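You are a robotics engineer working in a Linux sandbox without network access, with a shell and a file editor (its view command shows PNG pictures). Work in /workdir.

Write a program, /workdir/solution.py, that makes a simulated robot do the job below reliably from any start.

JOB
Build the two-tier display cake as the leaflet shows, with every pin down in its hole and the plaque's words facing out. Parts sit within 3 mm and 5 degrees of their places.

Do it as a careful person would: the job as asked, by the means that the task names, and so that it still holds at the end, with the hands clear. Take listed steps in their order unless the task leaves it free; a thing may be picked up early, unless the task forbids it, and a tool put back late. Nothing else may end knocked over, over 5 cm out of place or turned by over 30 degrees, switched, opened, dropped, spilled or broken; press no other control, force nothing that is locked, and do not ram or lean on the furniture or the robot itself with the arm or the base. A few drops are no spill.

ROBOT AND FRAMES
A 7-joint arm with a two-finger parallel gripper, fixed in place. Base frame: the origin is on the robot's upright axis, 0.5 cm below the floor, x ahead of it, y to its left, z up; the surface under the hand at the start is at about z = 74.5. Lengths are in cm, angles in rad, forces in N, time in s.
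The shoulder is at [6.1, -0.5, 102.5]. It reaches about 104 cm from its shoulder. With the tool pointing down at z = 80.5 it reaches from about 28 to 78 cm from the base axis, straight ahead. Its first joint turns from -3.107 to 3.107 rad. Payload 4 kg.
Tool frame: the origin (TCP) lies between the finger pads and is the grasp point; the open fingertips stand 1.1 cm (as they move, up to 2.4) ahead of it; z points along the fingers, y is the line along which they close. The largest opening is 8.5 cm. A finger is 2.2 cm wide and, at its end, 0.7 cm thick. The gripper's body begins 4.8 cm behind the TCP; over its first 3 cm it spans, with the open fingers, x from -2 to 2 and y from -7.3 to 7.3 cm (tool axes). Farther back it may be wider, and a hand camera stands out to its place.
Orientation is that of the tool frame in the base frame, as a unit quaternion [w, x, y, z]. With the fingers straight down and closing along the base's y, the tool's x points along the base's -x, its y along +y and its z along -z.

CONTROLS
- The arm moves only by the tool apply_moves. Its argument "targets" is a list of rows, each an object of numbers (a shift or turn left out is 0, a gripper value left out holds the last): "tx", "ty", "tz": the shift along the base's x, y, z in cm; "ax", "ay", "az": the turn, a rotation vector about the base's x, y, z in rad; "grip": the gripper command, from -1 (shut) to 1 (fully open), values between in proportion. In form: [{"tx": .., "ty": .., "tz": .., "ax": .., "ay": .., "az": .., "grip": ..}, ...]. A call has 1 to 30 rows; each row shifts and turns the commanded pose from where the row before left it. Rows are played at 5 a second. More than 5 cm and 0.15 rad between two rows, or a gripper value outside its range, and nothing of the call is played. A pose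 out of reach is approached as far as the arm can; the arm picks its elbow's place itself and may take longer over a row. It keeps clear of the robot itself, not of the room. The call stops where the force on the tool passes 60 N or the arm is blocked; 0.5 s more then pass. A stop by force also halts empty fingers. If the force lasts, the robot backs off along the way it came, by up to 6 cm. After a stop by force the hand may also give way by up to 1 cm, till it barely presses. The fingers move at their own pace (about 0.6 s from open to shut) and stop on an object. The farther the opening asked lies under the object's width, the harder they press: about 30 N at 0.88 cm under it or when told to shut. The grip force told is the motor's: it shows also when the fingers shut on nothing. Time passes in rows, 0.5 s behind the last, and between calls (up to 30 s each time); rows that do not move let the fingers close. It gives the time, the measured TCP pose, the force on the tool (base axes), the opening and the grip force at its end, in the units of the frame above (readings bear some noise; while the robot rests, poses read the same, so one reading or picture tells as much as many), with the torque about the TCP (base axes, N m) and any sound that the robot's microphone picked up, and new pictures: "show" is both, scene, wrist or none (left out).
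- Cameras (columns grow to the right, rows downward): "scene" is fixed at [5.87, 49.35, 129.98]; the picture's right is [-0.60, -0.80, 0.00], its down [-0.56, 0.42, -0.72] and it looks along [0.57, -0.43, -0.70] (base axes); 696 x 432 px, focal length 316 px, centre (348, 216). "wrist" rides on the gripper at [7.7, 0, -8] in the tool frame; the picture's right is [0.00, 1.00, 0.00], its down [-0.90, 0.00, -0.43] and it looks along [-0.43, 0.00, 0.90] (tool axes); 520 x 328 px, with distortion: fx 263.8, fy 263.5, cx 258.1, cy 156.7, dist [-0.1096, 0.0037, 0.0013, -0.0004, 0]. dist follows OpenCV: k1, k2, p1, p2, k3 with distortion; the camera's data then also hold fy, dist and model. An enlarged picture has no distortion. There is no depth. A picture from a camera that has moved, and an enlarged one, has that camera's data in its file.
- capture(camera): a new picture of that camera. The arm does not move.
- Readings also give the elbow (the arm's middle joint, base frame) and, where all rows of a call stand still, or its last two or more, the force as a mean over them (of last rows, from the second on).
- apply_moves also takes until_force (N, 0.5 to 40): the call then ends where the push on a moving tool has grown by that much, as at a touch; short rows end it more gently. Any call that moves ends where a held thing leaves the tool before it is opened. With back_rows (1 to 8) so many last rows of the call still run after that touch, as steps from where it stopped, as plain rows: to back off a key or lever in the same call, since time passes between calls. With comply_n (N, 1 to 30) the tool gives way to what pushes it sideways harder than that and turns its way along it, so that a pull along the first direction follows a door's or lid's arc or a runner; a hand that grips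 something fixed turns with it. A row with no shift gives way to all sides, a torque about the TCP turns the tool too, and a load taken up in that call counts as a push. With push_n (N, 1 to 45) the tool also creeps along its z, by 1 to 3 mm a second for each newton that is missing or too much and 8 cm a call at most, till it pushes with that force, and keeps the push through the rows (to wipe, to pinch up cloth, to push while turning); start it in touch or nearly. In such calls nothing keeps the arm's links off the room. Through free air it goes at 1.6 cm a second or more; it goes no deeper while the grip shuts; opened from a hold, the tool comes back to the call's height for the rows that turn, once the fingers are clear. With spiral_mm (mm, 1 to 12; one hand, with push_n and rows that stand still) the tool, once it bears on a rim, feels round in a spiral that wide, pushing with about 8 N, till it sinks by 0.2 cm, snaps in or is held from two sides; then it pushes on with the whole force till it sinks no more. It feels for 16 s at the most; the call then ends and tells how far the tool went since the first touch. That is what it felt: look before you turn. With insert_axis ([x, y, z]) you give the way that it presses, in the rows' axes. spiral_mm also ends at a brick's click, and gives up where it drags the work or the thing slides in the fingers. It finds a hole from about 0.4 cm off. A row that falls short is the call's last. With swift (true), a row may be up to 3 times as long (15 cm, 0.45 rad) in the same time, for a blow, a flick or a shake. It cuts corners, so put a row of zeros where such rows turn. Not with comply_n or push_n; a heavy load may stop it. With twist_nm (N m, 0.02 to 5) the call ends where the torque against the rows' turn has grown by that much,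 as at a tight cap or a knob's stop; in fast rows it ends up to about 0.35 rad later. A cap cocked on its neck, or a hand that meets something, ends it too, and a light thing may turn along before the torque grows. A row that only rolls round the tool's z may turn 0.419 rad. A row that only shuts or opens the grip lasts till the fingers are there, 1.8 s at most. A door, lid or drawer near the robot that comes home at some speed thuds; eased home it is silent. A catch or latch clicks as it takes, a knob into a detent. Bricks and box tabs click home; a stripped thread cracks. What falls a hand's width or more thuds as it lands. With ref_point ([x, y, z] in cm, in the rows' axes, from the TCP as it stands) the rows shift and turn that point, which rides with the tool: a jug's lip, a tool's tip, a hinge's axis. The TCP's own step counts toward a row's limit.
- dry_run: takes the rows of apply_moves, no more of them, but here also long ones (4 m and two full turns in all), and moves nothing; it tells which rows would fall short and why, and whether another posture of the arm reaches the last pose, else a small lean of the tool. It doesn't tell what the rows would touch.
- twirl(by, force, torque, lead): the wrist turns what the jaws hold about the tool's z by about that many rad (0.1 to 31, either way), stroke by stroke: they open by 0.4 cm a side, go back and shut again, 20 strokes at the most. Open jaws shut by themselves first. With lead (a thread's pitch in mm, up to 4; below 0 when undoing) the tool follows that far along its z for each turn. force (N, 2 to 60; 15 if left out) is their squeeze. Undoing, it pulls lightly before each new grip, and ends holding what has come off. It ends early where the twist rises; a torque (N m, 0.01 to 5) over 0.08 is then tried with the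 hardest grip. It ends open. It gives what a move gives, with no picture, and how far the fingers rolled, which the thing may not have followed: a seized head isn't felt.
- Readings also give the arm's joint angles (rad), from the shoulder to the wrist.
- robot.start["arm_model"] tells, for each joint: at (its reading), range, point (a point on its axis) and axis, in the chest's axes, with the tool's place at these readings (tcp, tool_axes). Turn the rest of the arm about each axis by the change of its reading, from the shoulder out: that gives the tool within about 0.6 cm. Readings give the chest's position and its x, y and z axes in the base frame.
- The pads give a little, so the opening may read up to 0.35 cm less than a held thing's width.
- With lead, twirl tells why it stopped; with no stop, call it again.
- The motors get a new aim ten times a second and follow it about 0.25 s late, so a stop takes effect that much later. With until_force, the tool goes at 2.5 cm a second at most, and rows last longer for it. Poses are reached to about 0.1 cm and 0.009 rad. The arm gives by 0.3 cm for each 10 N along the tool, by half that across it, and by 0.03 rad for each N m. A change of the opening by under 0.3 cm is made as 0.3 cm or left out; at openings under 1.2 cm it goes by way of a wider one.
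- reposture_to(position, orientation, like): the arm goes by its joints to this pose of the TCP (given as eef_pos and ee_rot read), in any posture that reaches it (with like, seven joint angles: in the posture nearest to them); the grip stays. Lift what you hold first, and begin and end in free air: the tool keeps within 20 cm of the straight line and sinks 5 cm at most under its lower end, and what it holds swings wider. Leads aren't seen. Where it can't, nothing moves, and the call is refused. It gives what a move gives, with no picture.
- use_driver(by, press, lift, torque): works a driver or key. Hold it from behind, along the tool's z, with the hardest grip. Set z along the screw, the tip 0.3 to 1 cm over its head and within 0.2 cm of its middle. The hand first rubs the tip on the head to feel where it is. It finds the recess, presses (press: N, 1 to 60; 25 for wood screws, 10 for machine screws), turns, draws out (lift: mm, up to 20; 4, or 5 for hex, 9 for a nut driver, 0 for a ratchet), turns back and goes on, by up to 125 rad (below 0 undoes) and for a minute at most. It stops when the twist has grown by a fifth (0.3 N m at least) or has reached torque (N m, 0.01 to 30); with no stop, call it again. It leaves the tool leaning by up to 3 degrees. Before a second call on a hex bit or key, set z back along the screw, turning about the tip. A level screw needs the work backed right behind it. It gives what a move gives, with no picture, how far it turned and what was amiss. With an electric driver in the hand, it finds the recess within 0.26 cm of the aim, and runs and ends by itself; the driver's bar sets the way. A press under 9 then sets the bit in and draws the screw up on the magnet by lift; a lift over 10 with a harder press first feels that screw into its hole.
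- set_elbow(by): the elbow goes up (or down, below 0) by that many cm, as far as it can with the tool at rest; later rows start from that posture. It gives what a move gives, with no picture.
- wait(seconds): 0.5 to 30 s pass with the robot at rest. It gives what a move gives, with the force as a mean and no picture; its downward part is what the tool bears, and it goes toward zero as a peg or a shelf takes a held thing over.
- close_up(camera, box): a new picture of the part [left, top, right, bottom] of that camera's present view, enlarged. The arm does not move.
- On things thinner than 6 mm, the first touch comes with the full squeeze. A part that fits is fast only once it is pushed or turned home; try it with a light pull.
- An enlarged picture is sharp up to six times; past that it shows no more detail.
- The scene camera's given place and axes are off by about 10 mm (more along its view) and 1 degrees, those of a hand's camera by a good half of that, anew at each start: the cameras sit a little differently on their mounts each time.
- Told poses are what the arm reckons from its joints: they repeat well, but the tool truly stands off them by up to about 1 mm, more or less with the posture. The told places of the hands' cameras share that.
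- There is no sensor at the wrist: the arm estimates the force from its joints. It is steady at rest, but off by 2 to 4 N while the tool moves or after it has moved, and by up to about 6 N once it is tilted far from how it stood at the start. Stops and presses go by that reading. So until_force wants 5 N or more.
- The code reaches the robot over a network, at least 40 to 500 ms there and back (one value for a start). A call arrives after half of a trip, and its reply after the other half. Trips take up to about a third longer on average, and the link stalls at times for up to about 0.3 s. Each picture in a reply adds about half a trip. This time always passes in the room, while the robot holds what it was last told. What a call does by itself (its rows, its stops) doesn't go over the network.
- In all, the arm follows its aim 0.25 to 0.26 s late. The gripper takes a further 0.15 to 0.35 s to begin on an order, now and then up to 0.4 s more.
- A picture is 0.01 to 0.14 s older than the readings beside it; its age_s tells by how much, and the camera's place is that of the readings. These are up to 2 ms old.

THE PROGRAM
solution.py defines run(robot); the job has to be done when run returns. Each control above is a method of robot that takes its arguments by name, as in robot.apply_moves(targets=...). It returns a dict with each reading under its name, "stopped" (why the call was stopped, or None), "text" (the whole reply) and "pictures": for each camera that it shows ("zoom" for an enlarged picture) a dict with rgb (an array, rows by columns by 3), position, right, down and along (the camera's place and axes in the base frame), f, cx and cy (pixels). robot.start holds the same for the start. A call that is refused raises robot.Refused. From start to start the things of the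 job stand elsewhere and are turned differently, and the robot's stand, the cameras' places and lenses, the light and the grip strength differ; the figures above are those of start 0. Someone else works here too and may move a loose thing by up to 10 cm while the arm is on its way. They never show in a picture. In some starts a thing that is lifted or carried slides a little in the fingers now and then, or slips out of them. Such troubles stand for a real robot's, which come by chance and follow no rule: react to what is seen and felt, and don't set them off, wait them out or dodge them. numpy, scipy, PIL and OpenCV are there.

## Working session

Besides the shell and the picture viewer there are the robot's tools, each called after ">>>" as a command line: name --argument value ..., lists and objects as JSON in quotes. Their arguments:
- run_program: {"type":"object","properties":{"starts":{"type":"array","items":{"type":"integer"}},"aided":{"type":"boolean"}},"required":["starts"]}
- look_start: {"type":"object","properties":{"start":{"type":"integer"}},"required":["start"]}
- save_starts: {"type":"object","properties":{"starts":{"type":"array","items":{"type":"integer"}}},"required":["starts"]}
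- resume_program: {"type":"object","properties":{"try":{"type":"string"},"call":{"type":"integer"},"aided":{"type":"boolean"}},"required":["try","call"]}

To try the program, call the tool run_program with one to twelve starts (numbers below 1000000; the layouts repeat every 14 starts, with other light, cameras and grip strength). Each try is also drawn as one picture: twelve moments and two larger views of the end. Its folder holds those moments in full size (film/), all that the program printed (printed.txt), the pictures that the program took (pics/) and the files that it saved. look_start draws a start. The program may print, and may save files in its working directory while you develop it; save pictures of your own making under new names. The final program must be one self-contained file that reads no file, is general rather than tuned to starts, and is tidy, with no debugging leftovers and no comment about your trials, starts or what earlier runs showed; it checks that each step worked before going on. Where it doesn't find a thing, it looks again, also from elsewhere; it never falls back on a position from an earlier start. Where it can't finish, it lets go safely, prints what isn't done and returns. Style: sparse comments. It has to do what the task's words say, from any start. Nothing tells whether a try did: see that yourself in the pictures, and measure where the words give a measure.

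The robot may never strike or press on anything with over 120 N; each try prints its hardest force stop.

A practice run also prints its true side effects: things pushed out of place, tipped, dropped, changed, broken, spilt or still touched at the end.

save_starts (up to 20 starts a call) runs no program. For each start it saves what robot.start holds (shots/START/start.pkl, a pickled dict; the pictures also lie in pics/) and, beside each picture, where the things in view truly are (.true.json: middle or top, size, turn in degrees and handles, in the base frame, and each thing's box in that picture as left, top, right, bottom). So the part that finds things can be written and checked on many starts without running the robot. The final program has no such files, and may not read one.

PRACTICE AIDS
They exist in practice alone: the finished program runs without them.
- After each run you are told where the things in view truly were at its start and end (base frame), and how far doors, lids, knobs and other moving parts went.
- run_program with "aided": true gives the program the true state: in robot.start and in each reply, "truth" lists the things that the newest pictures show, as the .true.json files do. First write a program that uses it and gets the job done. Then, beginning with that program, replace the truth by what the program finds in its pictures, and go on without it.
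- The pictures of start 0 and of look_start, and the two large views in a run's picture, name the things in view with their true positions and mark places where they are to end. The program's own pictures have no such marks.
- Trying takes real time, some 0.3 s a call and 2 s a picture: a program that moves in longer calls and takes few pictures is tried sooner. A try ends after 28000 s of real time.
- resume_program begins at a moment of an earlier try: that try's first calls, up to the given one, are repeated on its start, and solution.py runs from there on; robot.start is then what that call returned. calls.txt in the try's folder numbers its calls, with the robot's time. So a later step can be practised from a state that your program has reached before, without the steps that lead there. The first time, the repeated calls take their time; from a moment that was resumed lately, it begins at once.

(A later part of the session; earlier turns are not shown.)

```bash
cd /workdir && cat dev/src/40_shape.py dev/src/50_chart.py dev/src/60_move.py
```

```text
# ---------------------------------------------------------------- the parts
# A part's frame lies where its pin meets its body, with z up; the plaque's words face along x.

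PIN_LENGTH = 1.2


@dataclass(eq=False)
class Piece:
    """A convex piece of a part: turned from a profile of (height, radius), or flat between faces at some x."""
    colour: str
    profile: list
    faces: tuple = ()

    @cached_property
    def points(self):
        if self.faces:
            return np.array([[x, y, h] for h, r in self.profile for x in self.faces for y in (-r, r)])
        return np.vstack([at_height(r * heading(circle(40)), h) for h, r in self.profile])

    @property
    def tinted(self):
        return self.colour not in ("white", "any")

    def radius(self, height):
        return np.interp(height, *np.transpose(self.profile), left=0, right=0)

    def heights(self, count):
        return np.linspace(self.profile[0][0], self.profile[-1][0], 2 * count + 1)[1::2]


@dataclass
class Grip:
    """Ways to hold a part at one height.

    spots: where that place lies on the pads, from their tips and off their middle.
    angles, skews: in degrees, between the part's axis and the fingers, and between it and the pads.
    """
    height: float
    spots: list
    angles: list
    skews: tuple = (0,)
    cost: float = 0.0


@dataclass(eq=False)
class Kind:
    """A kind of part: pieces from the pin up, the height of its middle, and the tilts in which it rests."""
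    name: str
    pieces: list
    middle: float
    rests: tuple
    grips: list
    symmetry: int = 24

    @property
    def body(self):
        return self.pieces[-1]

    @property
    def round(self):
        return self.middle < 1.4

    @cached_property
    def points(self):
        return np.vstack([piece.points for piece in self.pieces])

    @cached_property
    def reach(self):
        return norm(self.points - self.middle * UP, axis=1).max()

    def centre(self, pose):
        return pose.p + self.middle * pose.z

    def about(self, centre, turn):
        return Pose(centre - self.middle * turn[..., 2], turn)

    def resting(self, ground, yaw, tilt):
        """Poses of the part on points of the ground."""
        turn = rot_z(yaw) @ rot(rad(tilt) * LEFT)
        lowest = ((self.points - self.middle * UP) @ rot(rad(tilt) * LEFT)[2]).min()
        return self.about(ground - lowest * UP, turn)


def fruit(name, colour, profile, middle, rests):
    return Kind(name, [THIN_PIN, Piece(colour, profile)], middle, rests, [
        Grip(middle, [(0.95, 0), (0.7, 0), (0.5, 0)], range(10, 56, 5)),
        Grip(middle, [(0.95, 0), (0.6, 0)], range(-172, 180, 15), (0, -14, 14, -28, 28, -40, 40), 0.05)])


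FROM_THE_SIDE = [sign * angle for angle in range(45, 136, 15) for sign in (1, -1)]
THIN_PIN = Piece("white", [(-PIN_LENGTH, 0.12), (-0.87, 0.2), (0, 0.2)])
BALL = [(1.25 + 1.35 * np.sin(a), 1.35 * np.cos(a)) for a in np.linspace(-1.35, 1.55, 21)]
BERRY = [(0.1, 0.4), (0.2, 0.79), (0.35, 1.03), (0.55, 1.23), (0.8, 1.33), (1.1, 1.345), (1.5, 1.3), (2.0, 1.12),
         (2.5, 0.88), (2.9, 0.66), (3.15, 0.36), (3.28, 0.1)]
STRAWBERRY = fruit("strawberry", "red", BERRY, 1.2, (110,))
GREEN_BALL = fruit("green melon ball", "green", BALL, 1.25, (60, 85, 111, 144, 180))
ORANGE_BALL = fruit("orange melon ball", "orange", BALL, 1.25, GREEN_BALL.rests)
PLAQUE = Kind("plaque", [Piece("white", [(-PIN_LENGTH, 1.98), (-0.85, 2.2), (0, 2.2)], (-0.15, 0.15)),
                         Piece("any", [(0, 3.6), (3.1, 3.6)], (-0.15, 0.15))],
              1.55, (), [Grip(2.3, [(1.2, 0), (0.7, 0)], range(-40, 41, 5))], 1)
PILLAR = Kind("pillar", [Piece("white", [(-PIN_LENGTH, 0.26), (-0.83, 0.4), (0, 0.4)]),
                         Piece("white", [(0, 1.0), (0.3, 1.0), (0.65, 0.77)]),
                         Piece("white", [(0.65, 0.77), (3.85, 0.77)]),
                         Piece("white", [(3.85, 0.77), (4.7, 1.0), (5.0, 1.0)])],
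              2.5, (0, 90), [Grip(4.85, [(1.1, 0)], range(-40, 41, 10)),
                              Grip(2.3, [(0.65, 0), (0.4, 0.45)], FROM_THE_SIDE, cost=0.3)])
CANDLE = Kind("candle", [THIN_PIN, Piece("white", [(0, 0.45), (0.5, 0.68), (0.6, 0.68)]),
                         Piece("blue", [(0.6, 0.37), (5.6, 0.37)])],
              3.1, (93,), [Grip(4.3, [(1.2, 0)], range(-40, 41, 10)),
                           Grip(2.8, [(0.36, 0), (0.2, 0.75)], FROM_THE_SIDE, cost=0.3)])
SMALL_CAKE = Kind("small cake", [Piece("white", [(-PIN_LENGTH, 4.0), (0, 4.0)]), Piece("white", [(0, 5.8), (0.4, 5.8)]),
                                 Piece("pink", [(0.4, 5.2), (4.7, 5.2)]),
                                 Piece("any", [(4.7, 1.0), (6.3, 1.8), (8.6, 0.1)])],
                  4.7, (0,), [Grip(6.4, [(1.0, 0), (0.6, 0)], range(-45, 46, 15))], 3)


# ---------------------------------------------------------------- outlines of parts in pictures

def edge_score(kind, poses, views):
    """For many poses: how clearly the views show the sides of each piece where they would be."""
    total = 0
    for piece in kind.pieces:
        heights = piece.heights(5)
        radius = piece.radius(heights)[:, None]
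        margin = min(0.25, 0.6 * radius.max())
        found, looked = 0.5, 3.0
        for view, side in product(views, (-1, 1)):
            axis = poses.carry(outer(heights, UP))
            sight = unit(view.origin - axis)
            out = side * unit(np.cross(poses.z[:, None], sight))
            inside, outside = (view.project(axis + (radius + shift) * out) for shift in (-margin, margin))
            layer = view.layer(piece.colour)
            score = view.sample(layer, inside) * view.contrast(inside, outside)
            if piece.tinted:
                score *= 1 - 0.5 * view.sample(layer, outside)
            shown = view.sample(view.free, inside)
            if piece is not kind.body and kind.round:
                to_body = kind.centre(poses)[:, None] - axis
                shown *= (dot(to_body, sight) < 0) | (norm(np.cross(to_body, sight), axis=-1) > 1.4)
            found, looked = found + (shown * score).sum(1), looked + shown.sum(1)
        total = total + found / looked
    return total / len(kind.pieces)


def plaque_score(poses, views, margin):
    """For many poses of the plaque: how clearly its faces' borders show, with colour on the front alone."""
    border = np.array([(a, b) for a in (-1, 1) for b in (-0.9, -0.45, 0, 0.45, 0.9)])
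    border = np.r_[border, border[:, ::-1]]
    x, y, z = PLAQUE.body.points.max(0)
    faces = [(AHEAD, [x, 0, z / 2], UP, z / 2), (-AHEAD, [-x, 0, z / 2], UP, z / 2), (UP, [0, 0, z], AHEAD, x)]
    total = 0
    for view, (normal, middle, across, half) in product(views, faces):
        inside, outside = (view.project(poses.carry(middle + border * np.maximum([y + shift, half + shift], 0) @ [LEFT, across]))
                           for shift in (-margin, margin))
        plain = view.sample(view.layer("white"), inside)
        fits = 1 - plain if normal[0] > 0 else plain
        score = view.sample(view.free, outside) * (fits * view.contrast(inside, outside) + fits - 1)
        total = total + ramp(dot(unit(view.origin - poses.p), poses.R @ normal), 0, 0.3) * score.mean(1)
    return total


def outline(kind, pose, view):
    """Visible points of a part's outline: in its frame, with their outward normals and their pieces."""
    scale, pieces = view.scale(kind.centre(pose)), kind.pieces
    pixels = [view.project(pose.carry(piece.points)).astype(np.float32) for piece in pieces]
    hulls = [cv2.convexHull(points, returnPoints=False)[:, 0] for points in pixels]
    found = []
    for number, (piece, flat, hull) in enumerate(zip(pieces, pixels, hulls)):
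        loop = np.r_[hull, hull[0]]
        steps = np.diff(flat[loop], axis=0)
        way = np.r_[0, np.cumsum(norm(steps, axis=1))]
        at = np.linspace(0, way[-1], int(np.clip(way[-1] / scale / 0.12, 8, 70)), endpoint=False)
        points = np.stack([np.interp(at, way, column) for column in piece.points[loop].T], -1)
        normals = unit(steps[np.searchsorted(way[1:-1], at, "right")] @ [[0, -1], [1, 0]])
        world = pose.carry(points)
        shown = view.sees(world)
        for other, other_flat, other_hull in zip(pieces, pixels, hulls):
            if other is not piece:
                depth = np.array([cv2.pointPolygonTest(other_flat[other_hull], tuple(pixel), True)
                                  for pixel in view.project(world)]) / scale
                in_front = (other.heights(1) - piece.heights(1)) * dot(view.origin - world, pose.z) < 0
                shown &= (depth < -0.06) | (in_front & (other.tinted != piece.tinted))
        found.append((points[shown], normals[shown], np.full(shown.sum(), number)))
    return [np.concatenate(column) for column in zip(*found)]


def find_edges(kind, pose, view, reach):
    """The outline's points with the nearest clear edge in the picture for each."""
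    points, normals, numbers = outline(kind, pose, view)
    scale, pieces = view.scale(kind.centre(pose)), kind.pieces
    offsets = np.arange(-int(2 * reach * scale) - 8, int(2 * reach * scale) + 9) / 2
    start = view.project(pose.carry(points))
    rays = start[:, None] + offsets[:, None] * normals[:, None]
    colours = view.sample(view.rgb, rays)
    contrast = norm(colours[:, 8:-4] - colours[:, 4:-8], axis=-1) / (norm(colours, axis=-1).mean(1, keepdims=True) + 0.3)
    match = np.zeros(rays.shape[:2])
    for number, piece in enumerate(pieces):
        match[numbers == number] = view.sample(view.layer(piece.colour), rays[numbers == number])
    tinted = np.array([piece.tinted for piece in pieces])[numbers, None]
    offsets = offsets[6:-6]
    strength = contrast * match[:, :-12] * (1 - 0.6 * tinted * match[:, 12:]) * view.sample(view.free, rays)[:, 12:]
    crest = (contrast >= np.roll(contrast, 1, 1)) & (contrast >= np.roll(contrast, -1, 1))
    best = np.clip((crest * np.sqrt(strength) * np.exp(-0.5 * (offsets / offsets[-1]) ** 2)).argmax(1), 1, len(offsets) - 2)
    rows = np.arange(len(best))
    before, at, after = (contrast[rows, best + k] for k in (-1, 0, 1))
    shift = offsets[best] + np.clip((after - before) / np.maximum(2 * at - before - after, 1e-6), -1, 1) / 4
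    return points, normals, numbers, start + shift[:, None] * normals, ramp(strength[rows, best], 0.012, 0.05)


def fit_outline(kind, pose, views, play=np.ones(6), axes=np.eye(3), sunk=False):
    """Lays a part's outline onto the views; gives the pose and the share of each piece that fits.

    play tells by about how much the given pose can be off along and about the axes; a sunk pin is left out.
    """
    def moved(values):
        return kind.about(kind.centre(pose) + axes @ values[:3], rot(axes @ values[3:6]) @ pose.R)

    def misses(values):
        now = moved(values)
        return np.concatenate([dot((view.project(now.carry(points)) - seen) / view.scale(pose.p) + slip, normals)
                               for view, slip, (points, normals, _, seen, _) in zip(views, values[6:].reshape(-1, 2), edges)])

    values = np.zeros(6 + 2 * len(views))
    doubt = np.r_[play, np.full(2 * len(views), 0.02)]
    for reach in (0.12, 0.1, 0.08) if kind is PLAQUE else (0.4, 0.25, 0.15, 0.1):
        edges = [find_edges(kind, moved(values), view, reach) for view in views]
        numbers, clear = (np.concatenate([edge[k] for edge in edges]) for k in (2, 4))
        clear = clear * (numbers >= sunk)
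        slopes = np.transpose([misses(values + step) - misses(values) for step in 1e-3 * np.eye(len(values))]) * 1e3
        for softness in (1, 0.5, 0.3, 0.25):
            miss = misses(values)
            weights = clear / (1 + (miss / (softness * reach)) ** 2) ** 1.5 / 0.04 ** 2
            values = values - np.linalg.solve((slopes.T * weights) @ slopes + np.diag(doubt ** -2),
                                              slopes.T @ (weights * miss) + values / doubt ** 2)
    good = clear * (abs(misses(values)) < 0.06)
    return moved(values), np.array([(good[numbers == k].sum() + 1) / ((numbers == k).sum() + 3)
                                    for k in range(len(kind.pieces))])


# ---------------------------------------------------------------- maps

class Chart:
    """A square grid seen from above."""
    STEP = 0.25

    def __init__(self, middle, half):
        self.count = int(2 * half / self.STEP) + 1
        self.corner = at_height(middle - half, 0)
        self.points = self.point(np.indices((self.count, self.count)).transpose(1, 2, 0))

    def point(self, cells):
        return self.corner + self.STEP * (cells @ np.eye(2, 3))

    def read(self, image, points):
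        cells = np.clip(np.rint((points - self.corner)[..., :2] / self.STEP).astype(int), 0, self.count - 1)
        return image[cells[..., 0], cells[..., 1]]

    def window(self, middle, radius):
        low, high = (np.maximum((middle - self.corner + r) / self.STEP, 0).astype(int) for r in (-radius, radius))
        return np.s_[low[0]:high[0] + 2, low[1]:high[1] + 2]

    def evidence(self, views, colour, z, cake=None):
        """A colour layer on the level z, as a mean over the views that see each cell."""
        points = at_height(self.points, z)
        total, seen = np.zeros((2, self.count, self.count), np.float32)
        for view in views:
            pixels = view.project(points)
            weight = view.sample(view.free, pixels)
            if cake is not None:
                share = np.maximum(cake[2] - points[..., 2:], 0) / (view.origin[2] - points[..., 2:])
                weight *= (share[..., 0] == 0) | (flat_distance(points + share * (view.origin - points), cake) > 9.4)
            total += weight * view.sample(view.layer(colour), pixels)
            seen += weight
        return np.where(seen > 0.5, total / np.maximum(seen, 0.5), np.float32(colour == "light"))

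    def ring(self, inner, outer_radius):
        reach = int(outer_radius / self.STEP)
        radius = self.STEP * np.hypot(*np.mgrid[-reach:reach + 1, -reach:reach + 1])
        return ((radius >= inner) & (radius <= outer_radius)).astype(np.uint8)

    def ring_mean(self, image, inner, outer_radius):
        ring = self.ring(inner, outer_radius)
        return cv2.filter2D(image, -1, ring / ring.sum())

    def peaks(self, score, least, apart, most=12):
        """The best places of a score, as (score, point)."""
        score, found = score.copy(), []
        while score.max() > least and len(found) < most:
            found.append((score.max(), self.points.reshape(-1, 3)[score.argmax()]))
            window = self.window(found[-1][1], apart)
            score[window] *= flat_distance(self.points[window], found[-1][1]) > apart
        return found


@lru_cache(maxsize=None)
def hand_points(opening, coarse):
    spacings = (1.5, 3.0, 3.8) if coarse else (0.6, 1.5, 2.0)
    fingers, linkage, body = (np.vstack([box_points(box, spacing) for box in boxes])
                              for boxes, spacing in zip(hand_boxes(opening), spacings))
    wrist = (abs(body[:, :2]).max(1) == 3.8)
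    body[wrist, :2] = 3.9 * unit(body[wrist, :2])
    return fingers, np.r_[linkage, body]


class Relief:
    """The height of everything in the way, widened by three margins; spare scales the two small ones."""

    def __init__(self, chart, heights, spare=1.0):
        self.chart, self.spare = chart, spare
        self.tight, self.near, self.far = (cv2.dilate(heights.astype(np.float32), chart.ring(0, margin))
                                           for margin in (0.25 * spare, 0.8 * spare, 2.5))

    def gap(self, heights, points):
        return (points[..., 2] - self.chart.read(heights, points)).min(-1)

    def crowding(self, tool, width, room):
        """0 where a closing hand has ample room, more where it is close to things, infinite where it hits them."""
        fingers, rest = hand_points(round(width + room, 1), False)
        shut = hand_points(round(width, 1), False)[0]
        fingers, rest = tool.carry(np.r_[fingers, shut[shut[:, 2] == shut[:, 2].max()]]), tool.carry(rest)
        hits = (self.gap(self.tight, fingers) < 0.3 * self.spare - 0.2) | (self.gap(self.near, rest) < 0.6 * self.spare)
        close = ramp(self.gap(self.near, fingers), 0.25, -0.3) + ramp(self.gap(self.far, rest), 2.0, -1.0)
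        return np.where(hits, np.inf, close)

    def roomy(self, tool, opening, load=NOTHING, margin=2.0):
        points = np.vstack(hand_points(round(opening, 1), True) + (load,))
        return self.gap(self.far if margin > 1 else self.near, tool.carry(points)) > margin

    def in_sight(self, point, eyes):
        line_of_sight = point + unit(eyes - point)[..., None, :] * np.arange(3.5, 20)[:, None]
        return self.gap(self.near, line_of_sight) > 0.5


# ---------------------------------------------------------------- moving and looking

class Mover:
    """Takes the hand through free air."""

    def __init__(self, arm, camera, kinematics):
        self.arm, self.camera, self.kin = arm, camera, kinematics

    def route(self, goal, relief):
        """A low path to the goal within the working range and clear of all things, or None."""
        kin = self.kin
        ends = kin.split(self.arm.pose), kin.split(goal)
        least = min(kin.slack(self.arm.pose), kin.slack(goal), 0) - 0.04

        def free(a, b, margin):
            poses = kin.arc(a, b, 2)
            return kin.slack(poses).min() > least and relief.roomy(poses, self.arm.opening, self.arm.load, margin).all()

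        def ways_up(end, height):
            for upright, inward in product((1, 0.6, 0), (0, 4, -5, 10, -12, 20)):
                via = np.r_[end[0], end[1] - inward, max(end[2], height), upright * end[3:5], end[5]]
                if free(via, via, 2.0) and (free(end, via, 0.3) or upright == 1 and inward == 0):
                    yield via

        if free(*ends, 2.0):
            return list(kin.arc(*ends))
        for height in min(ends[0][2], ends[1][2]) + np.arange(3, 45, 3):
            for first, second in product(*(islice(ways_up(end, height), 0, 12, 3) for end in ends)):
                if free(first, second, 2.0):
                    return [*kin.arc(ends[0], first), *kin.arc(first, second), *kin.arc(second, ends[1])]
        return None

    def travel(self, goal, relief):
        arm, kin = self.arm, self.kin
        path = self.route(goal, relief)
        if path is None:
            raise Setback("there is no free way for the hand")
        if kin.follow(arm.joints, path) is None or (abs(arm.joints[2]) > 0.9 and not len(arm.load)):
            arm.raise_elbow()
        if kin.follow(arm.joints, path) is None:
            self.untwist(goal, relief)
            path = self.route(goal, relief)
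        if not (path and arm.play(path)):
            raise Setback(f"the arm stopped on its way ({arm.stopped})")

    def untwist(self, goal, relief):
        """Goes by the joints, high above everything, to a tidy posture on the goal's side."""
        arm, kin = self.arm, self.kin
        here, there = (kin.join([azimuth, 54, kin.shoulder[2] + 7, 0, 0, twist])
                       for azimuth, *_, twist in (kin.split(arm.pose), kin.split(goal)))
        arm.play(self.route(here, relief) or line(arm.pose, here))
        for _ in range(3):
            if arm.pose.p[2] > kin.shoulder[2] - 2:
                with suppress(arm.robot.Refused):
                    return arm.reposture(there, kin.tidy_joints(there))
            unwound = rot(-0.9 * arm.joints[6] * kin.forward(arm.joints)[2][6]) @ arm.pose.R
            arm.slide(Pose(at_height(arm.pose.p, there.p[2]), unwound))
            arm.raise_elbow()
            there = there.shifted(4 * UP)
        raise Setback("the arm finds no better posture")

    def viewpoint(self, point, relief, distance, wanted=None, unlike=()):
        """A tool pose that shows a point, from a wanted side or from another side than earlier views."""
        kin, on_tool = self.kin, self.camera.on_tool
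        pans, row = ([-0.55, 0.55], -0.28) if len(self.arm.load) else ([-0.3, 0, 0.3], -0.08)
        lean, side, twist, pan = every(rad([0, 14, 28, 42]), circle(8), rad(np.arange(-150, 151, 25)), pans)
        turn = rot_z(bearing(point - kin.shoulder)) @ rot(lean[:, None] * heading(side)) @ rot_z(twist) @ TOOL_DOWN
        toward = -dot(turn, (unit(outer(pan, AHEAD) + [0, row, 1]) @ on_tool.R.T)[:, None])
        tools = Pose(point + distance * toward - turn @ on_tool.p, turn)
        slack = kin.slack(tools)
        cost = (0.4 * lean + 0.25 * norm(rotvec(turn @ self.arm.pose.R.T), axis=-1) + 0.3 * ramp(slack, 0.4, 0)
                + 0.3 * abs(pan) + 2.0 * ~relief.in_sight(point, point + toward))
        if wanted is None:
            cost += 2 * np.maximum(angle_between(toward, UP) - rad(32), 0)
        else:
            cost += 4 * angle_between(toward, wanted)
        for view in unlike:
            cost += 5 * np.maximum(rad(42) - angle_between(toward, view.origin - point), 0)
        for extra in (0, 5, 10, 18):
            backed = tools.shifted(extra * toward)
            best = [k for k in np.argsort(cost + 99 * (kin.slack(backed) < 0.08))[:150] if cost[k] < cost.min() + 1 + extra / 3]
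            good = (kin.slack(backed[best]) >= 0.08) & relief.roomy(backed[best], self.arm.opening, self.arm.load)
            if good.any():
                return backed[best[good.argmax()]]
        raise Setback("no place to look from")

    def look_at(self, point, relief, distance, radius=None, **options):
        """A wide view toward a point, or a close one of what lies within a radius of it."""
        self.travel(self.viewpoint(point, relief, distance, **options), relief)
        return self.camera.close(point, radius) if radius else self.camera.wide()
```

```bash
cd /workdir && cat dev/src/70_cake.py dev/src/72_find.py dev/src/74_measure.py
```

```text
# ---------------------------------------------------------------- the cakes
# The large cake's frame lies at the middle of its top, with x toward the plaque's slot.

BOARD_HEIGHT, CAKE_HEIGHT = 0.8, 7.8
FRUIT_HOLES = 7.1 * heading(circle(9))
PILLAR_HOLES = 3.6 * heading(circle(3) + rad(60))
TOP_HOLES = np.r_[FRUIT_HOLES, PILLAR_HOLES]
SLOT = np.array([10.8, 0, 2.2 - CAKE_HEIGHT])
UPPER_TIER = 5.0 * UP
CANDLE_HOLES = at_height(3.7 * heading(circle(6) + rad(30)), SMALL_CAKE.middle)


def find_board(views, chart, table):
    """The middle of the cake's top, by its gold board, or None."""
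    gold = chart.evidence(views, "gold", table + BOARD_HEIGHT)
    cream = (ramp(chart.evidence(views, "light", table + CAKE_HEIGHT), 0.85, 1.1)
             * (1 - chart.evidence(views, "gold", table + CAKE_HEIGHT)))
    rim = chart.ring_mean(gold, 10.2, 11.9) - chart.ring_mean(gold, 12.1, 13.8)
    found = chart.peaks(rim * ramp(chart.ring_mean(cream, 0, 8), 0.1, 0.4), 0.2, 25, 1)
    return at_height(found[0][1], table + CAKE_HEIGHT) if found else None


def pair_holes(view, pixels, places, reach):
    """Indices of the places that have a seen hole within reach, and the pixels of these holes."""
    if not len(pixels) or not len(places):
        return np.zeros(0, int), np.zeros((0, 2))
    off = norm(view.on_level(pixels, places[:, 2:]) - places[:, None], axis=-1)
    matched = np.flatnonzero(off.min(1) < reach)
    return matched, pixels[off.argmin(1)[matched]]


def match_holes(view, near, pattern, stretch):
    """The pose in which a flat pattern of holes is seen about a point, or None."""
    points = view.on_level(view.holes(near), near[2])
    seen = points[flat_distance(points, near) < norm(pattern[0]) + 4] @ [1, 1j, 0]
    model = pattern @ [1, 1j, 0]
    i, j, k = every(range(len(seen)), range(len(seen)), range(3))
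    if len(seen) < 0.66 * len(model):
        return None
    turn = (seen[j] - seen[i]) / (model[k + 3] - model[k])
    middle = seen[i] - turn * model[k]
    off = abs((middle[:, None] + turn[:, None] * model)[..., None] - seen).min(-1)
    score = ramp(off, 0.8, 0.1).mean(1) * (abs(abs(turn) - 1) < stretch)
    best = score.argmax()
    if score[best] < 0.6:
        return None
    return Pose(np.array([middle[best].real, middle[best].imag, near[2]]), rot_z(np.angle(turn[best])))


def calibrate(views, mount, top):
    """Fits the camera's mount and the bare cake's pose to its twelve holes; None if they disagree."""
    found = [(view, pose) for view in views if (pose := match_holes(view, top, TOP_HOLES, 0.15))]
    if len(found) < 4:
        return None
    yaw = np.angle(sum(np.exp(3j * bearing(pose.x)) for _, pose in found)) / 3
    pairs = [(view, *pair_holes(view, view.holes(top), Pose(pose.p, rot_z(yaw)).carry(TOP_HOLES), 1.3))
             for view, pose in found]

    def misses(values):
        mount.set(values[:6])
        places = Pose(values[6:9], rot_z(values[9])).carry(TOP_HOLES)
        return np.concatenate([(view.project(places[index]) - pixels).ravel() for view, index, pixels in pairs]
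                              + [values[:3] / 2, values[3:6] / 0.04])

    fit = least_squares(misses, np.r_[np.zeros(6), top, yaw], loss="soft_l1")
    if np.percentile(abs(fit.fun), 92) > 1.5:
        return None
    places = Pose(fit.x[6:9], rot_z(fit.x[9])).carry(TOP_HOLES)
    pairs = [(view, *pair_holes(view, view.holes(top), places, 0.6)) for view in views]
    values = least_squares(misses, fit.x, loss="soft_l1", f_scale=0.5).x
    mount.set(values[:6])
    return Pose(values[6:9], rot_z(values[9]))


def slot_score(view, slot):
    """How clearly a view shows the lines of the slot at a pose."""
    points = slot.carry(outer(np.arange(-0.5, 0.5, 0.04), AHEAD)[:, None] + outer(np.arange(-1.5, 1.6, 0.3), LEFT))
    light = view.sample(view.layer("light"), view.project(points)).mean(1)
    return abs(np.diff(light)).sum() / (light.mean() + 0.2)


def seen_holes(view, places, reach):
    """The places that show as holes in a view, each as (view, place, pixel)."""
    index, pixels = pair_holes(view, view.holes(places.mean(0)), places, reach) if len(places) else ([], [])
    return [(view, places[k], pixel) for k, pixel in zip(index, pixels)]


def fit_marks(marks, pivot, play, axes=np.eye(3)):
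    """The move about a pivot that brings places onto their pixels, and how far each then misses."""
    def move(values):
        turn = rot(axes @ values[3:])
        return Pose(pivot + axes @ values[:3] - turn @ pivot, turn)

    def misses(values):
        places = move(values).carry(np.array([place for _, place, _ in marks]))
        return np.array([(view.project(place) - pixel) / view.scale(place) for place, (view, _, pixel) in zip(places, marks)])

    values = play * least_squares(lambda x: np.r_[misses(x * play).ravel() / 0.04, x], np.zeros(6), loss="soft_l1").x
    return move(values), norm(misses(values), axis=1)


# ---------------------------------------------------------------- the other things

LEAFLET_WIDTH, LEAFLET_HEIGHT, LEAFLET_SLOPE = 42.0, 26.5, rad(60)
LEAFLET_PLAN = [-10.05, 5.3]  # where its round picture of the cake from above is printed
RACK_HEIGHT = 2.0


def find_leaflet(views, table, cake):
    """The middle of the leaflet's foot (x points behind it), from features seen twice; or None."""
    sift, points = cv2.SIFT_create(), [NOTHING]
    features = [(view, *sift.detectAndCompute(np.clip(view.layer("light") * 160, 0, 255).astype(np.uint8),
                                              view.free.astype(np.uint8))) for view in views]
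    for (a, keys_a, text_a), (b, keys_b, text_b) in combinations([f for f in features if len(f[1]) > 2], 2):
        matches = [m for m, other in cv2.BFMatcher().knnMatch(text_a, text_b, k=2) if m.distance < 0.8 * other.distance]
        if matches:
            rays = np.array([a.ray(np.array([keys_a[m.queryIdx].pt for m in matches])),
                             b.ray(np.array([keys_b[m.trainIdx].pt for m in matches]))])
            met, miss = meeting_points([a.origin, b.origin], rays)
            points.append(met[(miss < 0.12) & (dot(*rays) < 0.98) & (abs(met[:, 2] - table - 14) < 13)])
    points = np.vstack(points)
    points = points[(flat_distance(points, cake) > 12.5) & (flat_distance(points, cake) < 80)]
    behind = heading(circle(720))
    feet = behind @ points.T - (points[:, 2] - table) / np.tan(LEAFLET_SLOPE)
    votes = np.array([np.convolve(np.histogram(row, 1000, (-150, 150))[0], [1, 2, 1], "same") for row in feet])
    way, step = np.unravel_index(votes.argmax(), votes.shape)
    on_sheet = abs(feet[way] - (step * 0.3 - 149.85)) < 0.4
    if on_sheet.sum() < 25:
        return None
    sheet = Pose(np.median(points[on_sheet], 0), rot_z(circle(720)[way]))
    foot = at_height(sheet.p + sheet.x * (np.median(feet[way][on_sheet]) - sheet.p @ sheet.x), table)
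    feet = foot + outer(np.arange(-20, 20, 0.2), sheet.y)
    upward = np.cos(LEAFLET_SLOPE) * sheet.x + np.sin(LEAFLET_SLOPE) * UP

    def printed(radius):
        ring = feet[:, None] + (LEAFLET_PLAN + radius * heading(circle(24))[:, :2]) @ [sheet.y, upward]
        return sum(view.sample(view.free * (1 - view.layer("white")), view.project(ring)).sum(1) for view in views)

    return Pose(feet[np.argmax(printed(3.1) - printed(4.0))], sheet.R)


def squared_off(patch, outline):
    """The rectangle that most of a patch's outline follows, or the patch itself if there is none."""
    def sides(way):
        spread = outline @ way
        counts = np.convolve(np.bincount(np.rint(spread - spread.min()).astype(int)), [1, 2, 1], "same")
        half = len(counts) // 2
        ends = [counts[:half].argmax(), half + counts[half:].argmax()]
        return counts[ends].sum(), outer(spread.min() + ends, way)

    (_, a), (_, b) = max(((sides(heading(angle)[:2]), sides(heading(angle + np.pi / 2)[:2]))
                          for angle in rad(np.arange(90))), key=lambda pair: pair[0][0] + pair[1][0])
    corners = np.array([a[0] + b[0], a[0] + b[1], a[1] + b[1], a[1] + b[0]])
    square = cv2.fillConvexPoly(np.zeros_like(patch), np.rint(corners).astype(np.int32), 1)
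    return square if (square & patch).sum() > 0.9 * patch.sum() else patch


class Finder:
    """Finds the loose things in a set of views; each finder gives (score, point), best first."""

    def __init__(self, views, chart, cake, leaflet):
        self.views, self.chart, self.cake, self.table = views, chart, cake, cake[2] - CAKE_HEIGHT
        self.from_cake = flat_distance(chart.points, cake)
        self.bare = self.seen("bare", 0)
        if leaflet is not None:
            local = leaflet.inverse().carry(chart.points)
            self.bare *= (local[..., 0] < 0) | (abs(local[..., 1]) > LEAFLET_WIDTH / 2 + local[..., 0] / 3)
        self.on_table = np.maximum(ramp(chart.ring_mean(self.bare, 0, 7), 0.15, 0.3), self.from_cake < 14)
        self.racks, self.stands = self.find_racks()
        self.on_table[chart.ring_mean(self.racks.astype(np.float32), 0, 4) > 0.01] = 1
        self.ground = np.select([self.from_cake < 9.1, self.from_cake < 12, self.racks], [CAKE_HEIGHT, BOARD_HEIGHT, RACK_HEIGHT])

    def seen(self, colour, *heights):
        """The cells that show a colour on all of the heights above the table."""
        return np.min([self.chart.evidence(self.views, colour, self.table + z, self.cake) for z in heights], 0)

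    def best(self, score, least, apart, height):
        height = np.broadcast_to(height, score.shape)
        return [(value, at_height(point, self.table + self.chart.read(height, point)))
                for value, point in self.chart.peaks(score * self.on_table, least, apart)]

    def spot(self, image, radius, inner, outer_radius):
        return self.chart.ring_mean(image, 0, radius) - self.chart.ring_mean(image, inner, outer_radius)

    def find_racks(self):
        chart = self.chart
        wood = ((self.seen("wood", 0.1, RACK_HEIGHT - 0.3) > 0.45) & (self.from_cake > 12.3)).astype(np.uint8)
        wood = cv2.morphologyEx(wood, cv2.MORPH_CLOSE, chart.ring(0, 0.8))
        wood = cv2.morphologyEx(wood, cv2.MORPH_OPEN, chart.ring(0, 1.6))
        covered, stands = np.zeros_like(wood), []
        for outline in cv2.findContours(wood, cv2.RETR_EXTERNAL, cv2.CHAIN_APPROX_NONE)[0]:
            area, rim = cv2.contourArea(outline) * chart.STEP ** 2, chart.point(outline[:, 0, ::-1])
            if 18 < area < 900 and chart.read(self.on_table, rim).mean() > 0.7:
                covered |= squared_off(cv2.drawContours(np.zeros_like(wood), [outline], 0, 1, -1), outline[:, 0])
                if area < 70:
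                    stands.append(rim.mean(0))
        return covered > 0, stands

    def fruit(self, colour):
        return self.best(self.spot(self.seen(colour, self.ground + 1.35), 1.2, 1.6, 2.1), 0.25, 2.3, self.ground + 1.35)

    def small_cakes(self):
        return self.best(self.spot(self.seen("pink", 3.0, 5.8), 4.7, 5.5, 7), 0.25, 11, 5.9)

    def standing_plaques(self):
        red = self.spot(self.seen("red", 3.2, 5.0), 3.5, 4.5, 6)
        return ([(1.0, at_height(stand, self.table + 3.9)) for stand in self.stands]
                + self.best(red * (self.chart.ring_mean(self.racks.astype(np.float32), 0, 3) > 0.1), 0.02, 8, 3.9))

    def lying_plaques(self):
        red = cv2.morphologyEx(self.seen("red", self.ground + 0.4), cv2.MORPH_CLOSE, self.chart.ring(0, 1.2))
        return self.best(self.spot(red, 3.2, 4.2, 5), 0.3, 8, self.ground + 0.2) + self.white_things(1.2, 0.2)

    def standing_pillars(self):
        light = np.minimum(self.seen("light", 6.2), 1.3)
        rim = np.min([np.roll(light, np.rint(3 * heading(angle)[:2]).astype(int), (0, 1)) for angle in circle(8)], 0)
        plain = self.chart.ring_mean(self.seen("plain", 6.2), 1, 2) > 0.45
        return self.best((rim - self.chart.ring_mean(light, 0, 0.3)) * plain * (self.from_cake > 10), 0.15, 1.9, 3.7)

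    def white_things(self, radius, height):
        light = self.seen("light", self.ground + height)
        narrow, wide = (cv2.morphologyEx(light, cv2.MORPH_OPEN, self.chart.ring(0, r)) for r in (radius, 2.6))
        return self.best(self.chart.ring_mean(narrow - wide, 0, 2.2) * (self.seen("plain", self.ground + height) > 0.6),
                         0.05, 4, self.ground + height)

    def standing_candles(self):
        return self.best(self.spot(self.seen("blue", 3.3, 5.2, 7.2), 0.3, 1, 2), 0.2, 2.5, 5.1)

    def lying_candles(self):
        return self.best(self.chart.ring_mean(self.seen("blue", self.ground + 0.5) ** 3, 0, 2.4), 0.04, 4, self.ground + 0.5)


# ---------------------------------------------------------------- measuring parts

def refit(kind, pose, views, play, axes=np.eye(3), sunk=False):
    """A part's pose as the views show it, if that is close to a given pose; else None."""
    if kind is SMALL_CAKE:
        marks = [mark for view in views for mark in seen_holes(view, pose.carry(CANDLE_HOLES), 1.2)]
        if len(marks) < 2:
            return None
        move, misses = fit_marks(marks, pose.p + kind.grips[0].height * pose.z, np.array(play), axes)
        return move @ pose if np.median(misses) < 0.15 else None
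    pose, shares = fit_outline(kind, pose, views, play, axes, sunk)
    return pose if shares[1:].mean() > 0.45 else None


def blob_centre(view, colour, near):
    """The pixel at the middle of the fruit-sized patch of a colour that is nearest to a point, or None."""
    scale = view.scale(near)
    step = scale / 8
    small = cv2.resize(view.rgb, None, fx=1 / step, fy=1 / step, interpolation=cv2.INTER_AREA)
    match = cv2.resize(view.layer(colour), None, fx=1 / step, fy=1 / step, interpolation=cv2.INTER_AREA)
    middles = (view.project(near) + 0.5) / step - 0.5 + np.stack(every(*[np.arange(-18, 19)] * 2), -1)
    inside, outside = (middles[:, None] + 8 * radius * heading(circle(24))[:, :2] for radius in (1.12, 1.55))
    a, b = view.sample(small, inside), view.sample(small, outside)
    edge = np.tanh(6 * norm(a - b, axis=-1) / (norm(a + b, axis=-1) + 0.3))
    filled = view.sample(match, inside)
    score = (filled * edge).mean(1) * filled.mean(1) ** 2
    best = np.argmax(score - 0.008 * norm(middles - middles.mean(0), axis=1))
    return (middles[best] + 0.5) * step - 0.5 if score[best] > 0.25 else None


def best_fit(kind, guesses, views, tries=3):
    """Fits the most promising of many guessed poses; None if none of them fits."""
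    score, fits = edge_score(kind, guesses, views), []
    for _ in range(tries):
        guess = guesses[score.argmax()]
        score[(dot(guesses.z, guess.z) > 0.9) & (norm(guesses.p - guess.p, axis=1) < 1.5)] = -1
        pose, shares = fit_outline(kind, guess, views, sunk=guess.z[2] > 0.99)
        fits.append((shares.mean() + edge_score(kind, pose[None], views)[0], shares, pose))
    _, shares, pose = max(fits, key=lambda fit: fit[0])
    return pose if shares[1:].mean() > 0.5 and (shares[0] > 0.4 or not kind.round) else None


def measure_fruit(kind, near, views):
    pixels = [blob_centre(view, kind.body.colour, near) for view in views]
    seen = [(view.origin, view.ray(pixel)) for view, pixel in zip(views, pixels) if pixel is not None]
    if len(seen) < 2:
        return None
    centre, _ = meeting_points(*np.swapaxes(seen, 0, 1))
    turn = np.arange(2500)
    axes = at_height(heading(2.4 * turn) * np.sqrt(1 - (turn / 1250 - 1) ** 2)[:, None], turn / 1250 - 1)
    pose = best_fit(kind, kind.about(centre, rot(swing(UP, axes))), views)
    if pose is None and len(seen) > 3:  # a pin that shows from no side is in a hole
        return refit(kind, kind.about(centre, np.eye(3)), views, [1, 1, 1, 0.01, 0.01, 0.01], sunk=True)
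    return pose


def square(middle, half, step):
    return middle + np.stack(every(*[np.arange(-half, half + 0.01, step)] * 2, [0]), -1)


def measure_plaque(guesses, views):
    pose = guesses[plaque_score(guesses, views, 0.25).argmax()]
    for half, turn in ((0.6, 0.12), (0.15, 0.03)):
        turns = rot_z(np.linspace(-turn, turn, 9)) @ pose.R
        guesses = Pose.gather([PLAQUE.about(square(PLAQUE.centre(pose) + rise * UP, half, half / 6)[:, None], turns)
                               for rise in (0, -0.08, 0.08)])
        pose = guesses[plaque_score(guesses, views, 0.08).argmax()]
    return refit(PLAQUE, pose, views, [0.1, 0.1, 0.1, 0.003, 0.003, 0.02], sunk=True)


def measure(kind, near, ground, views):
    """The pose of a part whose middle is near a point above a ground's height, or None."""
    if kind.round:
        return measure_fruit(kind, near, views)
    if kind is SMALL_CAKE:
        top = next(filter(None, (match_holes(view, near, CANDLE_HOLES, 0.08) for view in views)), None)
        return top and refit(kind, kind.about(top.p, top.R), views, [1, 1, 0.3, 0.02, 0.02, 1])
    if near[2] - ground < 1.25:
        guesses = Pose.gather([kind.resting(square(at_height(near, ground), 2.4, 0.3)[:, None], circle(48), tilt)
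                               for tilt in kind.rests[-1:] or (-90, 90)])
    elif kind is PLAQUE:
        guesses = Pose.gather([kind.about(square(near, 2.0, 0.25)[:, None], rot_z(circle(60)))])
    else:
        guesses = kind.about(square(near, 1.3, 0.1), np.eye(3))
    return measure_plaque(guesses, views) if kind is PLAQUE else best_fit(kind, guesses, views)
```

```bash
cd /workdir && cat dev/src/76_scene.py dev/src/80_plan.py
```

```text
# ---------------------------------------------------------------- what is known of the table

@dataclass(eq=False)
class Part:
    """A loose part; until it is measured, only the place of its middle is known."""
    kind: Kind
    pose: Pose
    measured: bool = False

    @property
    def centre(self):
        return self.kind.centre(self.pose)


@dataclass(eq=False)
class Seat:
    """A part's place, in the large cake's frame."""
    kind: Kind
    place: np.ndarray
    filled: bool = False


def leaflet_steps():
    places = {PLAQUE: [SLOT], STRAWBERRY: FRUIT_HOLES[0::3], GREEN_BALL: FRUIT_HOLES[1::3],
              ORANGE_BALL: FRUIT_HOLES[2::3], PILLAR: PILLAR_HOLES, SMALL_CAKE: [UPPER_TIER],
              CANDLE: UPPER_TIER + CANDLE_HOLES}
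    return [Seat(kind, place) for kind in places for place in places[kind]]


class Scene:
    """The large cake with its seats, the loose parts, and what else stands on the table."""

    def __init__(self, cake, leaflet):
        self.cake, self.leaflet, self.table = cake, leaflet, cake.p[2] - CAKE_HEIGHT
        self.chart = Chart(cake.p, 72)
        self.seats, self.loose, self.false_finds = leaflet_steps(), [], []
        self.racks = self.furniture = np.zeros(self.chart.points.shape[:2], np.float32)
        self.bare, self.known_top = self.racks > 0, [cake.p]

    def pose_of(self, seat):
        return self.cake @ Pose(seat.place)

    def ground(self, point):
        from_cake = flat_distance(point, self.cake.p)
        return self.table + (CAKE_HEIGHT if from_cake < 9 else BOARD_HEIGHT if from_cake < 12 else self.chart.read(self.racks, point))

    def seat_under(self, kind, pose):
        """The seat in which a part at this pose sits, or None."""
        for seat in self.seats:
            due = self.pose_of(seat)
            if seat.kind is kind and norm(kind.centre(pose) - kind.centre(due)) < 0.28 \
                    and angle_between(pose.z, UP) < rad(4.5) and (kind is not PLAQUE or pose.x @ due.x > 0.99):
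                return seat
        return None

    def landmarks(self):
        """The seats on the uppermost top."""
        upper = any(seat.filled for seat in self.seats if seat.kind is SMALL_CAKE)
        return [seat for seat in self.seats if (seat.kind is CANDLE) == upper and seat.kind.symmetry > 3]

    def track_cake(self, views):
        """Refines the cake's pose by its holes and the parts in them; false if they are not where expected."""
        self.cake = Pose(at_height(self.cake.p, self.table + CAKE_HEIGHT), self.cake.R)
        marks, expected = [], 0
        for view in views:
            seats = [seat for seat in self.landmarks() if view.sees(self.pose_of(seat).p[None])[0]]
            expected += len(seats)
            marks += seen_holes(view, np.array([self.pose_of(seat).p for seat in seats if not seat.filled]), 0.9)
            for seat in filter(lambda seat: seat.filled, seats):
                due, foot = self.pose_of(seat), Pose(min(seat.kind.middle, 1.25) * UP)
                if pose := refit(seat.kind, due, [view], [0.3, 0.3, 0.03, 0.02, 0.02, 0.01], sunk=True):
                    marks.append((view, (due @ foot).p, view.project((pose @ foot).p)))
        if len(marks) < 2:
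            return False
        move, misses = fit_marks(marks, self.cake.p, np.array([1, 1, 0.08, 1e-5, 1e-5, 0.015]))
        trace("track", len(marks), expected, (move @ self.cake).p - self.cake.p, np.sort(misses)[-4:])
        if (misses < 0.2).sum() < max(2, 0.45 * expected):
            return False
        self.cake = move @ self.cake
        return True

    def match_cake(self, views, top):
        """Takes the pose near a rough middle in which most of the cake's holes and fruit show."""
        turns = self.cake.R @ rot_z(rad(np.arange(-58, 59, 2)))
        guesses, score = Pose.gather([Pose(square(top, 1.8, 0.2)[:, None], turns)]), 0
        for view in views:
            holes = view.holes(top)
            for seat in self.seats:
                places = (guesses @ Pose(seat.place)).p
                if seat.filled and seat.kind.round:
                    rim = places[:, None] + seat.kind.middle * UP + 1.1 * heading(circle(8))
                    score += view.sample(view.layer(seat.kind.body.colour), view.project(rim)).mean(1)
                elif not seat.filled and seat in self.landmarks() and len(holes):
                    score += ramp(flat_distance(places[:, None], view.on_level(holes, places[0, 2])).min(1), 0.8, 0)
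        self.cake = guesses[np.argmax(score)]

    def take_stock(self, views):
        """Lists the furniture and the missing parts anew from a survey."""
        finder = Finder(views, self.chart, self.cake.p, self.leaflet)
        searches = {PLAQUE: (finder.standing_plaques, finder.lying_plaques),
                    STRAWBERRY: (lambda: finder.fruit("red"),),
                    GREEN_BALL: (lambda: finder.fruit("green"),),
                    ORANGE_BALL: (lambda: finder.fruit("bright orange"), lambda: finder.fruit("orange")),
                    PILLAR: (finder.standing_pillars, lambda: finder.white_things(0.6, 1.0)),
                    SMALL_CAKE: (finder.small_cakes,),
                    CANDLE: (finder.standing_candles, finder.lying_candles)}
        self.loose = sorted((part for kind in searches for part in self.choose(kind, searches[kind])),
                            key=lambda part: norm(part.centre[:2]))
        self.known_top += [part.centre for part in self.loose if part.kind is not PILLAR]
        self.bare, self.racks = finder.bare > 0.6, RACK_HEIGHT * finder.racks
        self.furniture = np.maximum(self.racks, 9.0 * (self.chart.ring_mean(finder.on_table, 0, 8) < 0.01))
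        if self.leaflet is not None:
            behind, aside, _ = self.leaflet.inverse().carry(self.chart.points).transpose(2, 0, 1)
            slope = np.minimum((behind + 0.2) * np.tan(LEAFLET_SLOPE), LEAFLET_HEIGHT)
            self.furniture = np.maximum(self.furniture, slope * (abs(aside) < LEAFLET_WIDTH / 2 + 0.6) * (behind < 22))

    def choose(self, kind, searches):
        """The likeliest finds of a kind, as many as there are empty seats for it."""
        def trust(find):
            rank, score, point = find
            misses = sum(other is kind and flat_distance(point, place) < 2.5 for other, place in self.false_finds)
            return score - 0.7 * (rank + misses) - 0.5 * ramp(flat_distance(point, self.cake.p), 48, 68)

        seats = [seat for seat in self.seats if seat.kind is kind]
        taken = [self.pose_of(seat).p for seat in seats if seat.filled]
        finds = [(rank, *find) for rank, search in enumerate(searches) if len(taken) < len(seats) for find in search()]
        for _, _, point in sorted(finds, key=trust, reverse=True):
            if len(taken) < len(seats) and all(flat_distance(point, other) > 1.6 for other in taken):
                taken.append(point)
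                yield Part(kind, kind.about(point, np.eye(3)))

    def heights(self, without=None):
        chart, heights = self.chart, (self.table + self.furniture).astype(np.float32)

        def stamp(points):
            corners = cv2.convexHull(np.rint(16 * (points - chart.corner)[:, 1::-1] / chart.STEP).astype(np.int32))
            covered = cv2.fillConvexPoly(np.zeros(heights.shape, np.uint8), corners, 1, shift=4) > 0
            heights[covered] = np.maximum(heights[covered], points[:, 2].max())

        for radius, z in ((12.0, BOARD_HEIGHT), (9.5, 1.5), (9.0, CAKE_HEIGHT)):
            stamp(at_height(self.cake.p + radius * heading(circle(60)), self.table + z))
        stamp(self.cake.carry(SLOT + box_points([-0.8, 0.8, -3, 3, -1, 0])))
        for part in self.loose + [Part(seat.kind, self.pose_of(seat), True) for seat in self.seats if seat.filled]:
            standing = part.kind in (PILLAR, CANDLE, SMALL_CAKE) and part.centre[2] > self.ground(part.centre) + 2
            if part is without:
                continue
            if part.measured or standing:
                for piece in part.kind.pieces:
                    stamp(part.pose.carry(piece.points))
            else:
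                stamp(part.centre + 1.6 * UP + part.kind.reach * heading(circle(24)))
        return heights

    def relief(self, without=None, spare=1.0):
        return Relief(self.chart, self.heights(without), spare)

    def open_spots(self, without, shoulder):
        """The roomiest places on the table that the arm reaches well."""
        chart, heights = self.chart, self.heights(without) - self.table

        def distance_in(area):
            return chart.STEP * cv2.distanceTransform(area.astype(np.uint8), cv2.DIST_L2, 5)

        hull = cv2.convexHull(((np.array(self.known_top) - chart.corner)[:, 1::-1] / chart.STEP).astype(np.int32))
        top = cv2.fillConvexPoly(np.zeros(heights.shape, np.uint8), hull, 1)
        free = distance_in((heights < 0.2) & (chart.ring_mean(self.bare.astype(np.float32), 0, 1.5) > 0.3))
        score = (np.minimum(free, 8) + 0.4 * np.minimum(distance_in(heights < 4), 20) + 0.5 * np.minimum(distance_in(top), 5)
                 - 0.5 * np.maximum(abs(flat_distance(chart.points, shoulder) - 52) - 8, 0))
        return [at_height(point, self.table) for _, point in chart.peaks(score * top * (free > 3.6), 0, 8, 6)]


# ---------------------------------------------------------------- choosing grasps

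STEEPEST_LEAN = rad(66)
RELEASE_ROOM = 0.8
HOP_COST = 2.0


@dataclass
class Grasp:
    """The tool's pose in a part's frame, the part's width there, and a cost; or arrays of these."""
    tool: Pose
    width: np.ndarray
    cost: np.ndarray = 0.0

    def __getitem__(self, index):
        return Grasp(self.tool[index], np.asarray(self.width)[index], np.asarray(self.cost)[index])


@lru_cache(maxsize=None)
def grasps_of(kind):
    found = []
    for grip in kind.grips:
        sides = circle(2) if kind is PLAQUE else circle(24)[:24 // kind.symmetry]
        for (depth, off), angle, skew, side in product(grip.spots, rad(grip.angles), rad(grip.skews), sides):
            tool = Pose(grip.height * UP, rot_z(side) @ rot(skew * AHEAD) @ rot(angle * LEFT) @ TOOL_DOWN)
            width = 2 * max(piece.radius(grip.height) for piece in kind.pieces)
            if kind.round:
                across = (kind.body.points - tool.p) @ tool.R
                ends = across[[across[:, 1].argmin(), across[:, 1].argmax()]]
                tool = tool.shifted(tool.R @ np.r_[ends.mean(0)[:2], ends[:, 2].max()])
                width = np.ptp(ends[:, 1])
            tool = tool.shifted((depth - finger_tip(width)) * tool.z + off * np.sign(np.sin(2 * angle)) * tool.x)
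            pin_meets_finger = abs(skew) > rad(30) and abs(np.sin(angle)) < 0.9
            if not pin_meets_finger:
                found.append((tool, round(width, 1), grip.cost + abs(skew) + 0.7 * max(1 - depth, 0) + abs(off)))
    tools, widths, costs = zip(*found)
    return Grasp(Pose.gather(tools), np.array(widths), np.array(costs))


@dataclass
class Plan:
    """How to take a part, and either the seat it goes into or where it is put down for a new grasp."""
    cost: float
    tool: Pose = None
    grasp: Grasp = None
    room: float = 0.0
    seat: Seat = None
    rest: Pose = None


def cheapest(plans):
    return min(plans, key=lambda plan: plan.cost, default=Plan(np.inf))


class Planner:
    """Weighs the ways of handling one part among everything else on the table."""

    def __init__(self, kinematics, scene, part, spare=1.0):
        self.kin, self.scene, self.part, self.kind = kinematics, scene, part, part.kind
        self.relief = scene.relief(part, spare)

    def access(self, poses, grasps, room):
        """For poses of the part and grasps: the least cost over the part's symmetric turns, and its pose so turned."""
        turned = poses[:, None] @ Pose(R=rot_z(circle(self.kind.symmetry)))
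        up = turned.R[..., 2, :]
        lean, slant = np.arccos(np.clip(-up @ grasps.tool.z.T, -1, 1)), abs(up @ grasps.tool.y.T)
        cost = np.full(lean.shape, np.inf)
        for width in np.unique(grasps.width):
            options = np.argwhere((lean < STEEPEST_LEAN) & (slant < 0.27) & (grasps.width == width))
            for first in range(0, len(options), 1000):
                i, j, k = options[first:first + 1000].T
                tools = turned[i, j] @ grasps.tool[k]
                slack = np.minimum(self.kin.slack(tools), self.kin.slack(tools.shifted(8 * UP)))
                reached = slack > 0.13 * self.relief.spare - 0.1
                cost[i[reached], j[reached], k[reached]] = (ramp(slack[reached], 0.3, 0)
                                                            + 0.6 * self.relief.crowding(tools[reached], width, room))
        cost += 0.6 * lean ** 2 + 2.5 * slant
        return cost.min(1), turned[np.arange(len(cost))[:, None], cost.argmin(1)]

    def seating(self, poses, grasps):
        """As access, for seats. A fruit may be let go with its pin most of the way in, and has to show that pin."""
        cost, turned = self.access(poses.shifted(0.45 * self.kind.round * UP), grasps, RELEASE_ROOM)
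        if self.kind.round:
            pin_angle = np.arcsin(-grasps.tool.x[:, 2])
            cost = cost + 0.5 * ramp(pin_angle, rad(25), rad(5)) + 3 * ramp(pin_angle, rad(9), 0)
        return cost, turned

    def rests(self, spot):
        return Pose.gather([self.kind.resting(spot, circle(12), tilt) for tilt in self.kind.rests])

    def spots(self):
        return self.scene.open_spots(self.part, self.kin.shoulder) if self.kind.rests else []

    def plan(self, seats):
        """The best way to take the part on toward one of the seats, or just out of the way if there are none."""
        kind, grasps, pose = self.kind, grasps_of(self.kind), self.part.pose
        if kind.symmetry == 24:
            pose = Pose(pose.p, rot_z(bearing(pose.z)) @ rot(angle_between(pose.z, UP) * LEFT))
        (wide, wide_pose), (narrow, narrow_pose) = (self.access(pose[None], grasps, room) for room in (1.3, 0.6))
        taking = np.minimum(wide[0], narrow[0] + 0.5) + grasps.cost

        def with_grasp(k, further_cost, **goal):
            turned, room = (wide_pose, 1.3) if wide[0, k] < narrow[0, k] + 0.5 else (narrow_pose, 0.6)
            return Plan(taking[k] + further_cost, turned[0, k] @ grasps.tool[k], grasps[k], room, **goal)

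        final = np.flatnonzero((abs(grasps.tool.y[:, 2]) < 0.01) & (grasps.tool.z[:, 2] < -0.45))
        seating = np.full((1, len(final)), np.inf)
        if seats:
            seating = self.seating(Pose.gather([self.scene.pose_of(seat) for seat in seats]), grasps[final])[0]
        best = cheapest(with_grasp(k, cost, seat=seat) for seat, costs in zip(seats, seating) for k, cost in zip(final, costs))
        usable = np.array([k for k in np.argsort(taking)[:120] if taking[k] < np.inf], int)
        for number, spot in enumerate(self.spots() if len(usable) else []):
            if best.cost < HOP_COST + 2.0 + 0.7 * number:
                break
            rests = self.rests(spot)
            onward = (self.access(rests, grasps[final], 1.3)[0] + grasps.cost[final] + seating.min(0)).min(1)
            onward = np.minimum(onward, 7.0) + 0.7 * angle_between(rests.z, UP) + 0.01 * flat_distance(spot, pose.p)
            onward += 5 * (flat_distance(spot, pose.p) < 4) * (rests.z @ pose.z > 0.9)
            further = HOP_COST + self.access(rests, grasps[usable], RELEASE_ROOM)[0] + onward[:, None]
            i, k = np.unravel_index(np.argmin(further + taking[usable]), further.shape)
            best = cheapest([best, with_grasp(usable[k], further[i, k], rest=rests[i])])
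        return best

    def places_to_put_down(self, grasp, first_choice):
        for rests in [first_choice[None]] + [self.rests(spot) for spot in self.spots()]:
            cost, turned = self.access(rests.shifted(0.15 * UP), grasp[None], RELEASE_ROOM)
            if cost.min() < np.inf:
                yield turned[np.argmin(cost[:, 0] + angle_between(rests.z, UP)), 0]
```

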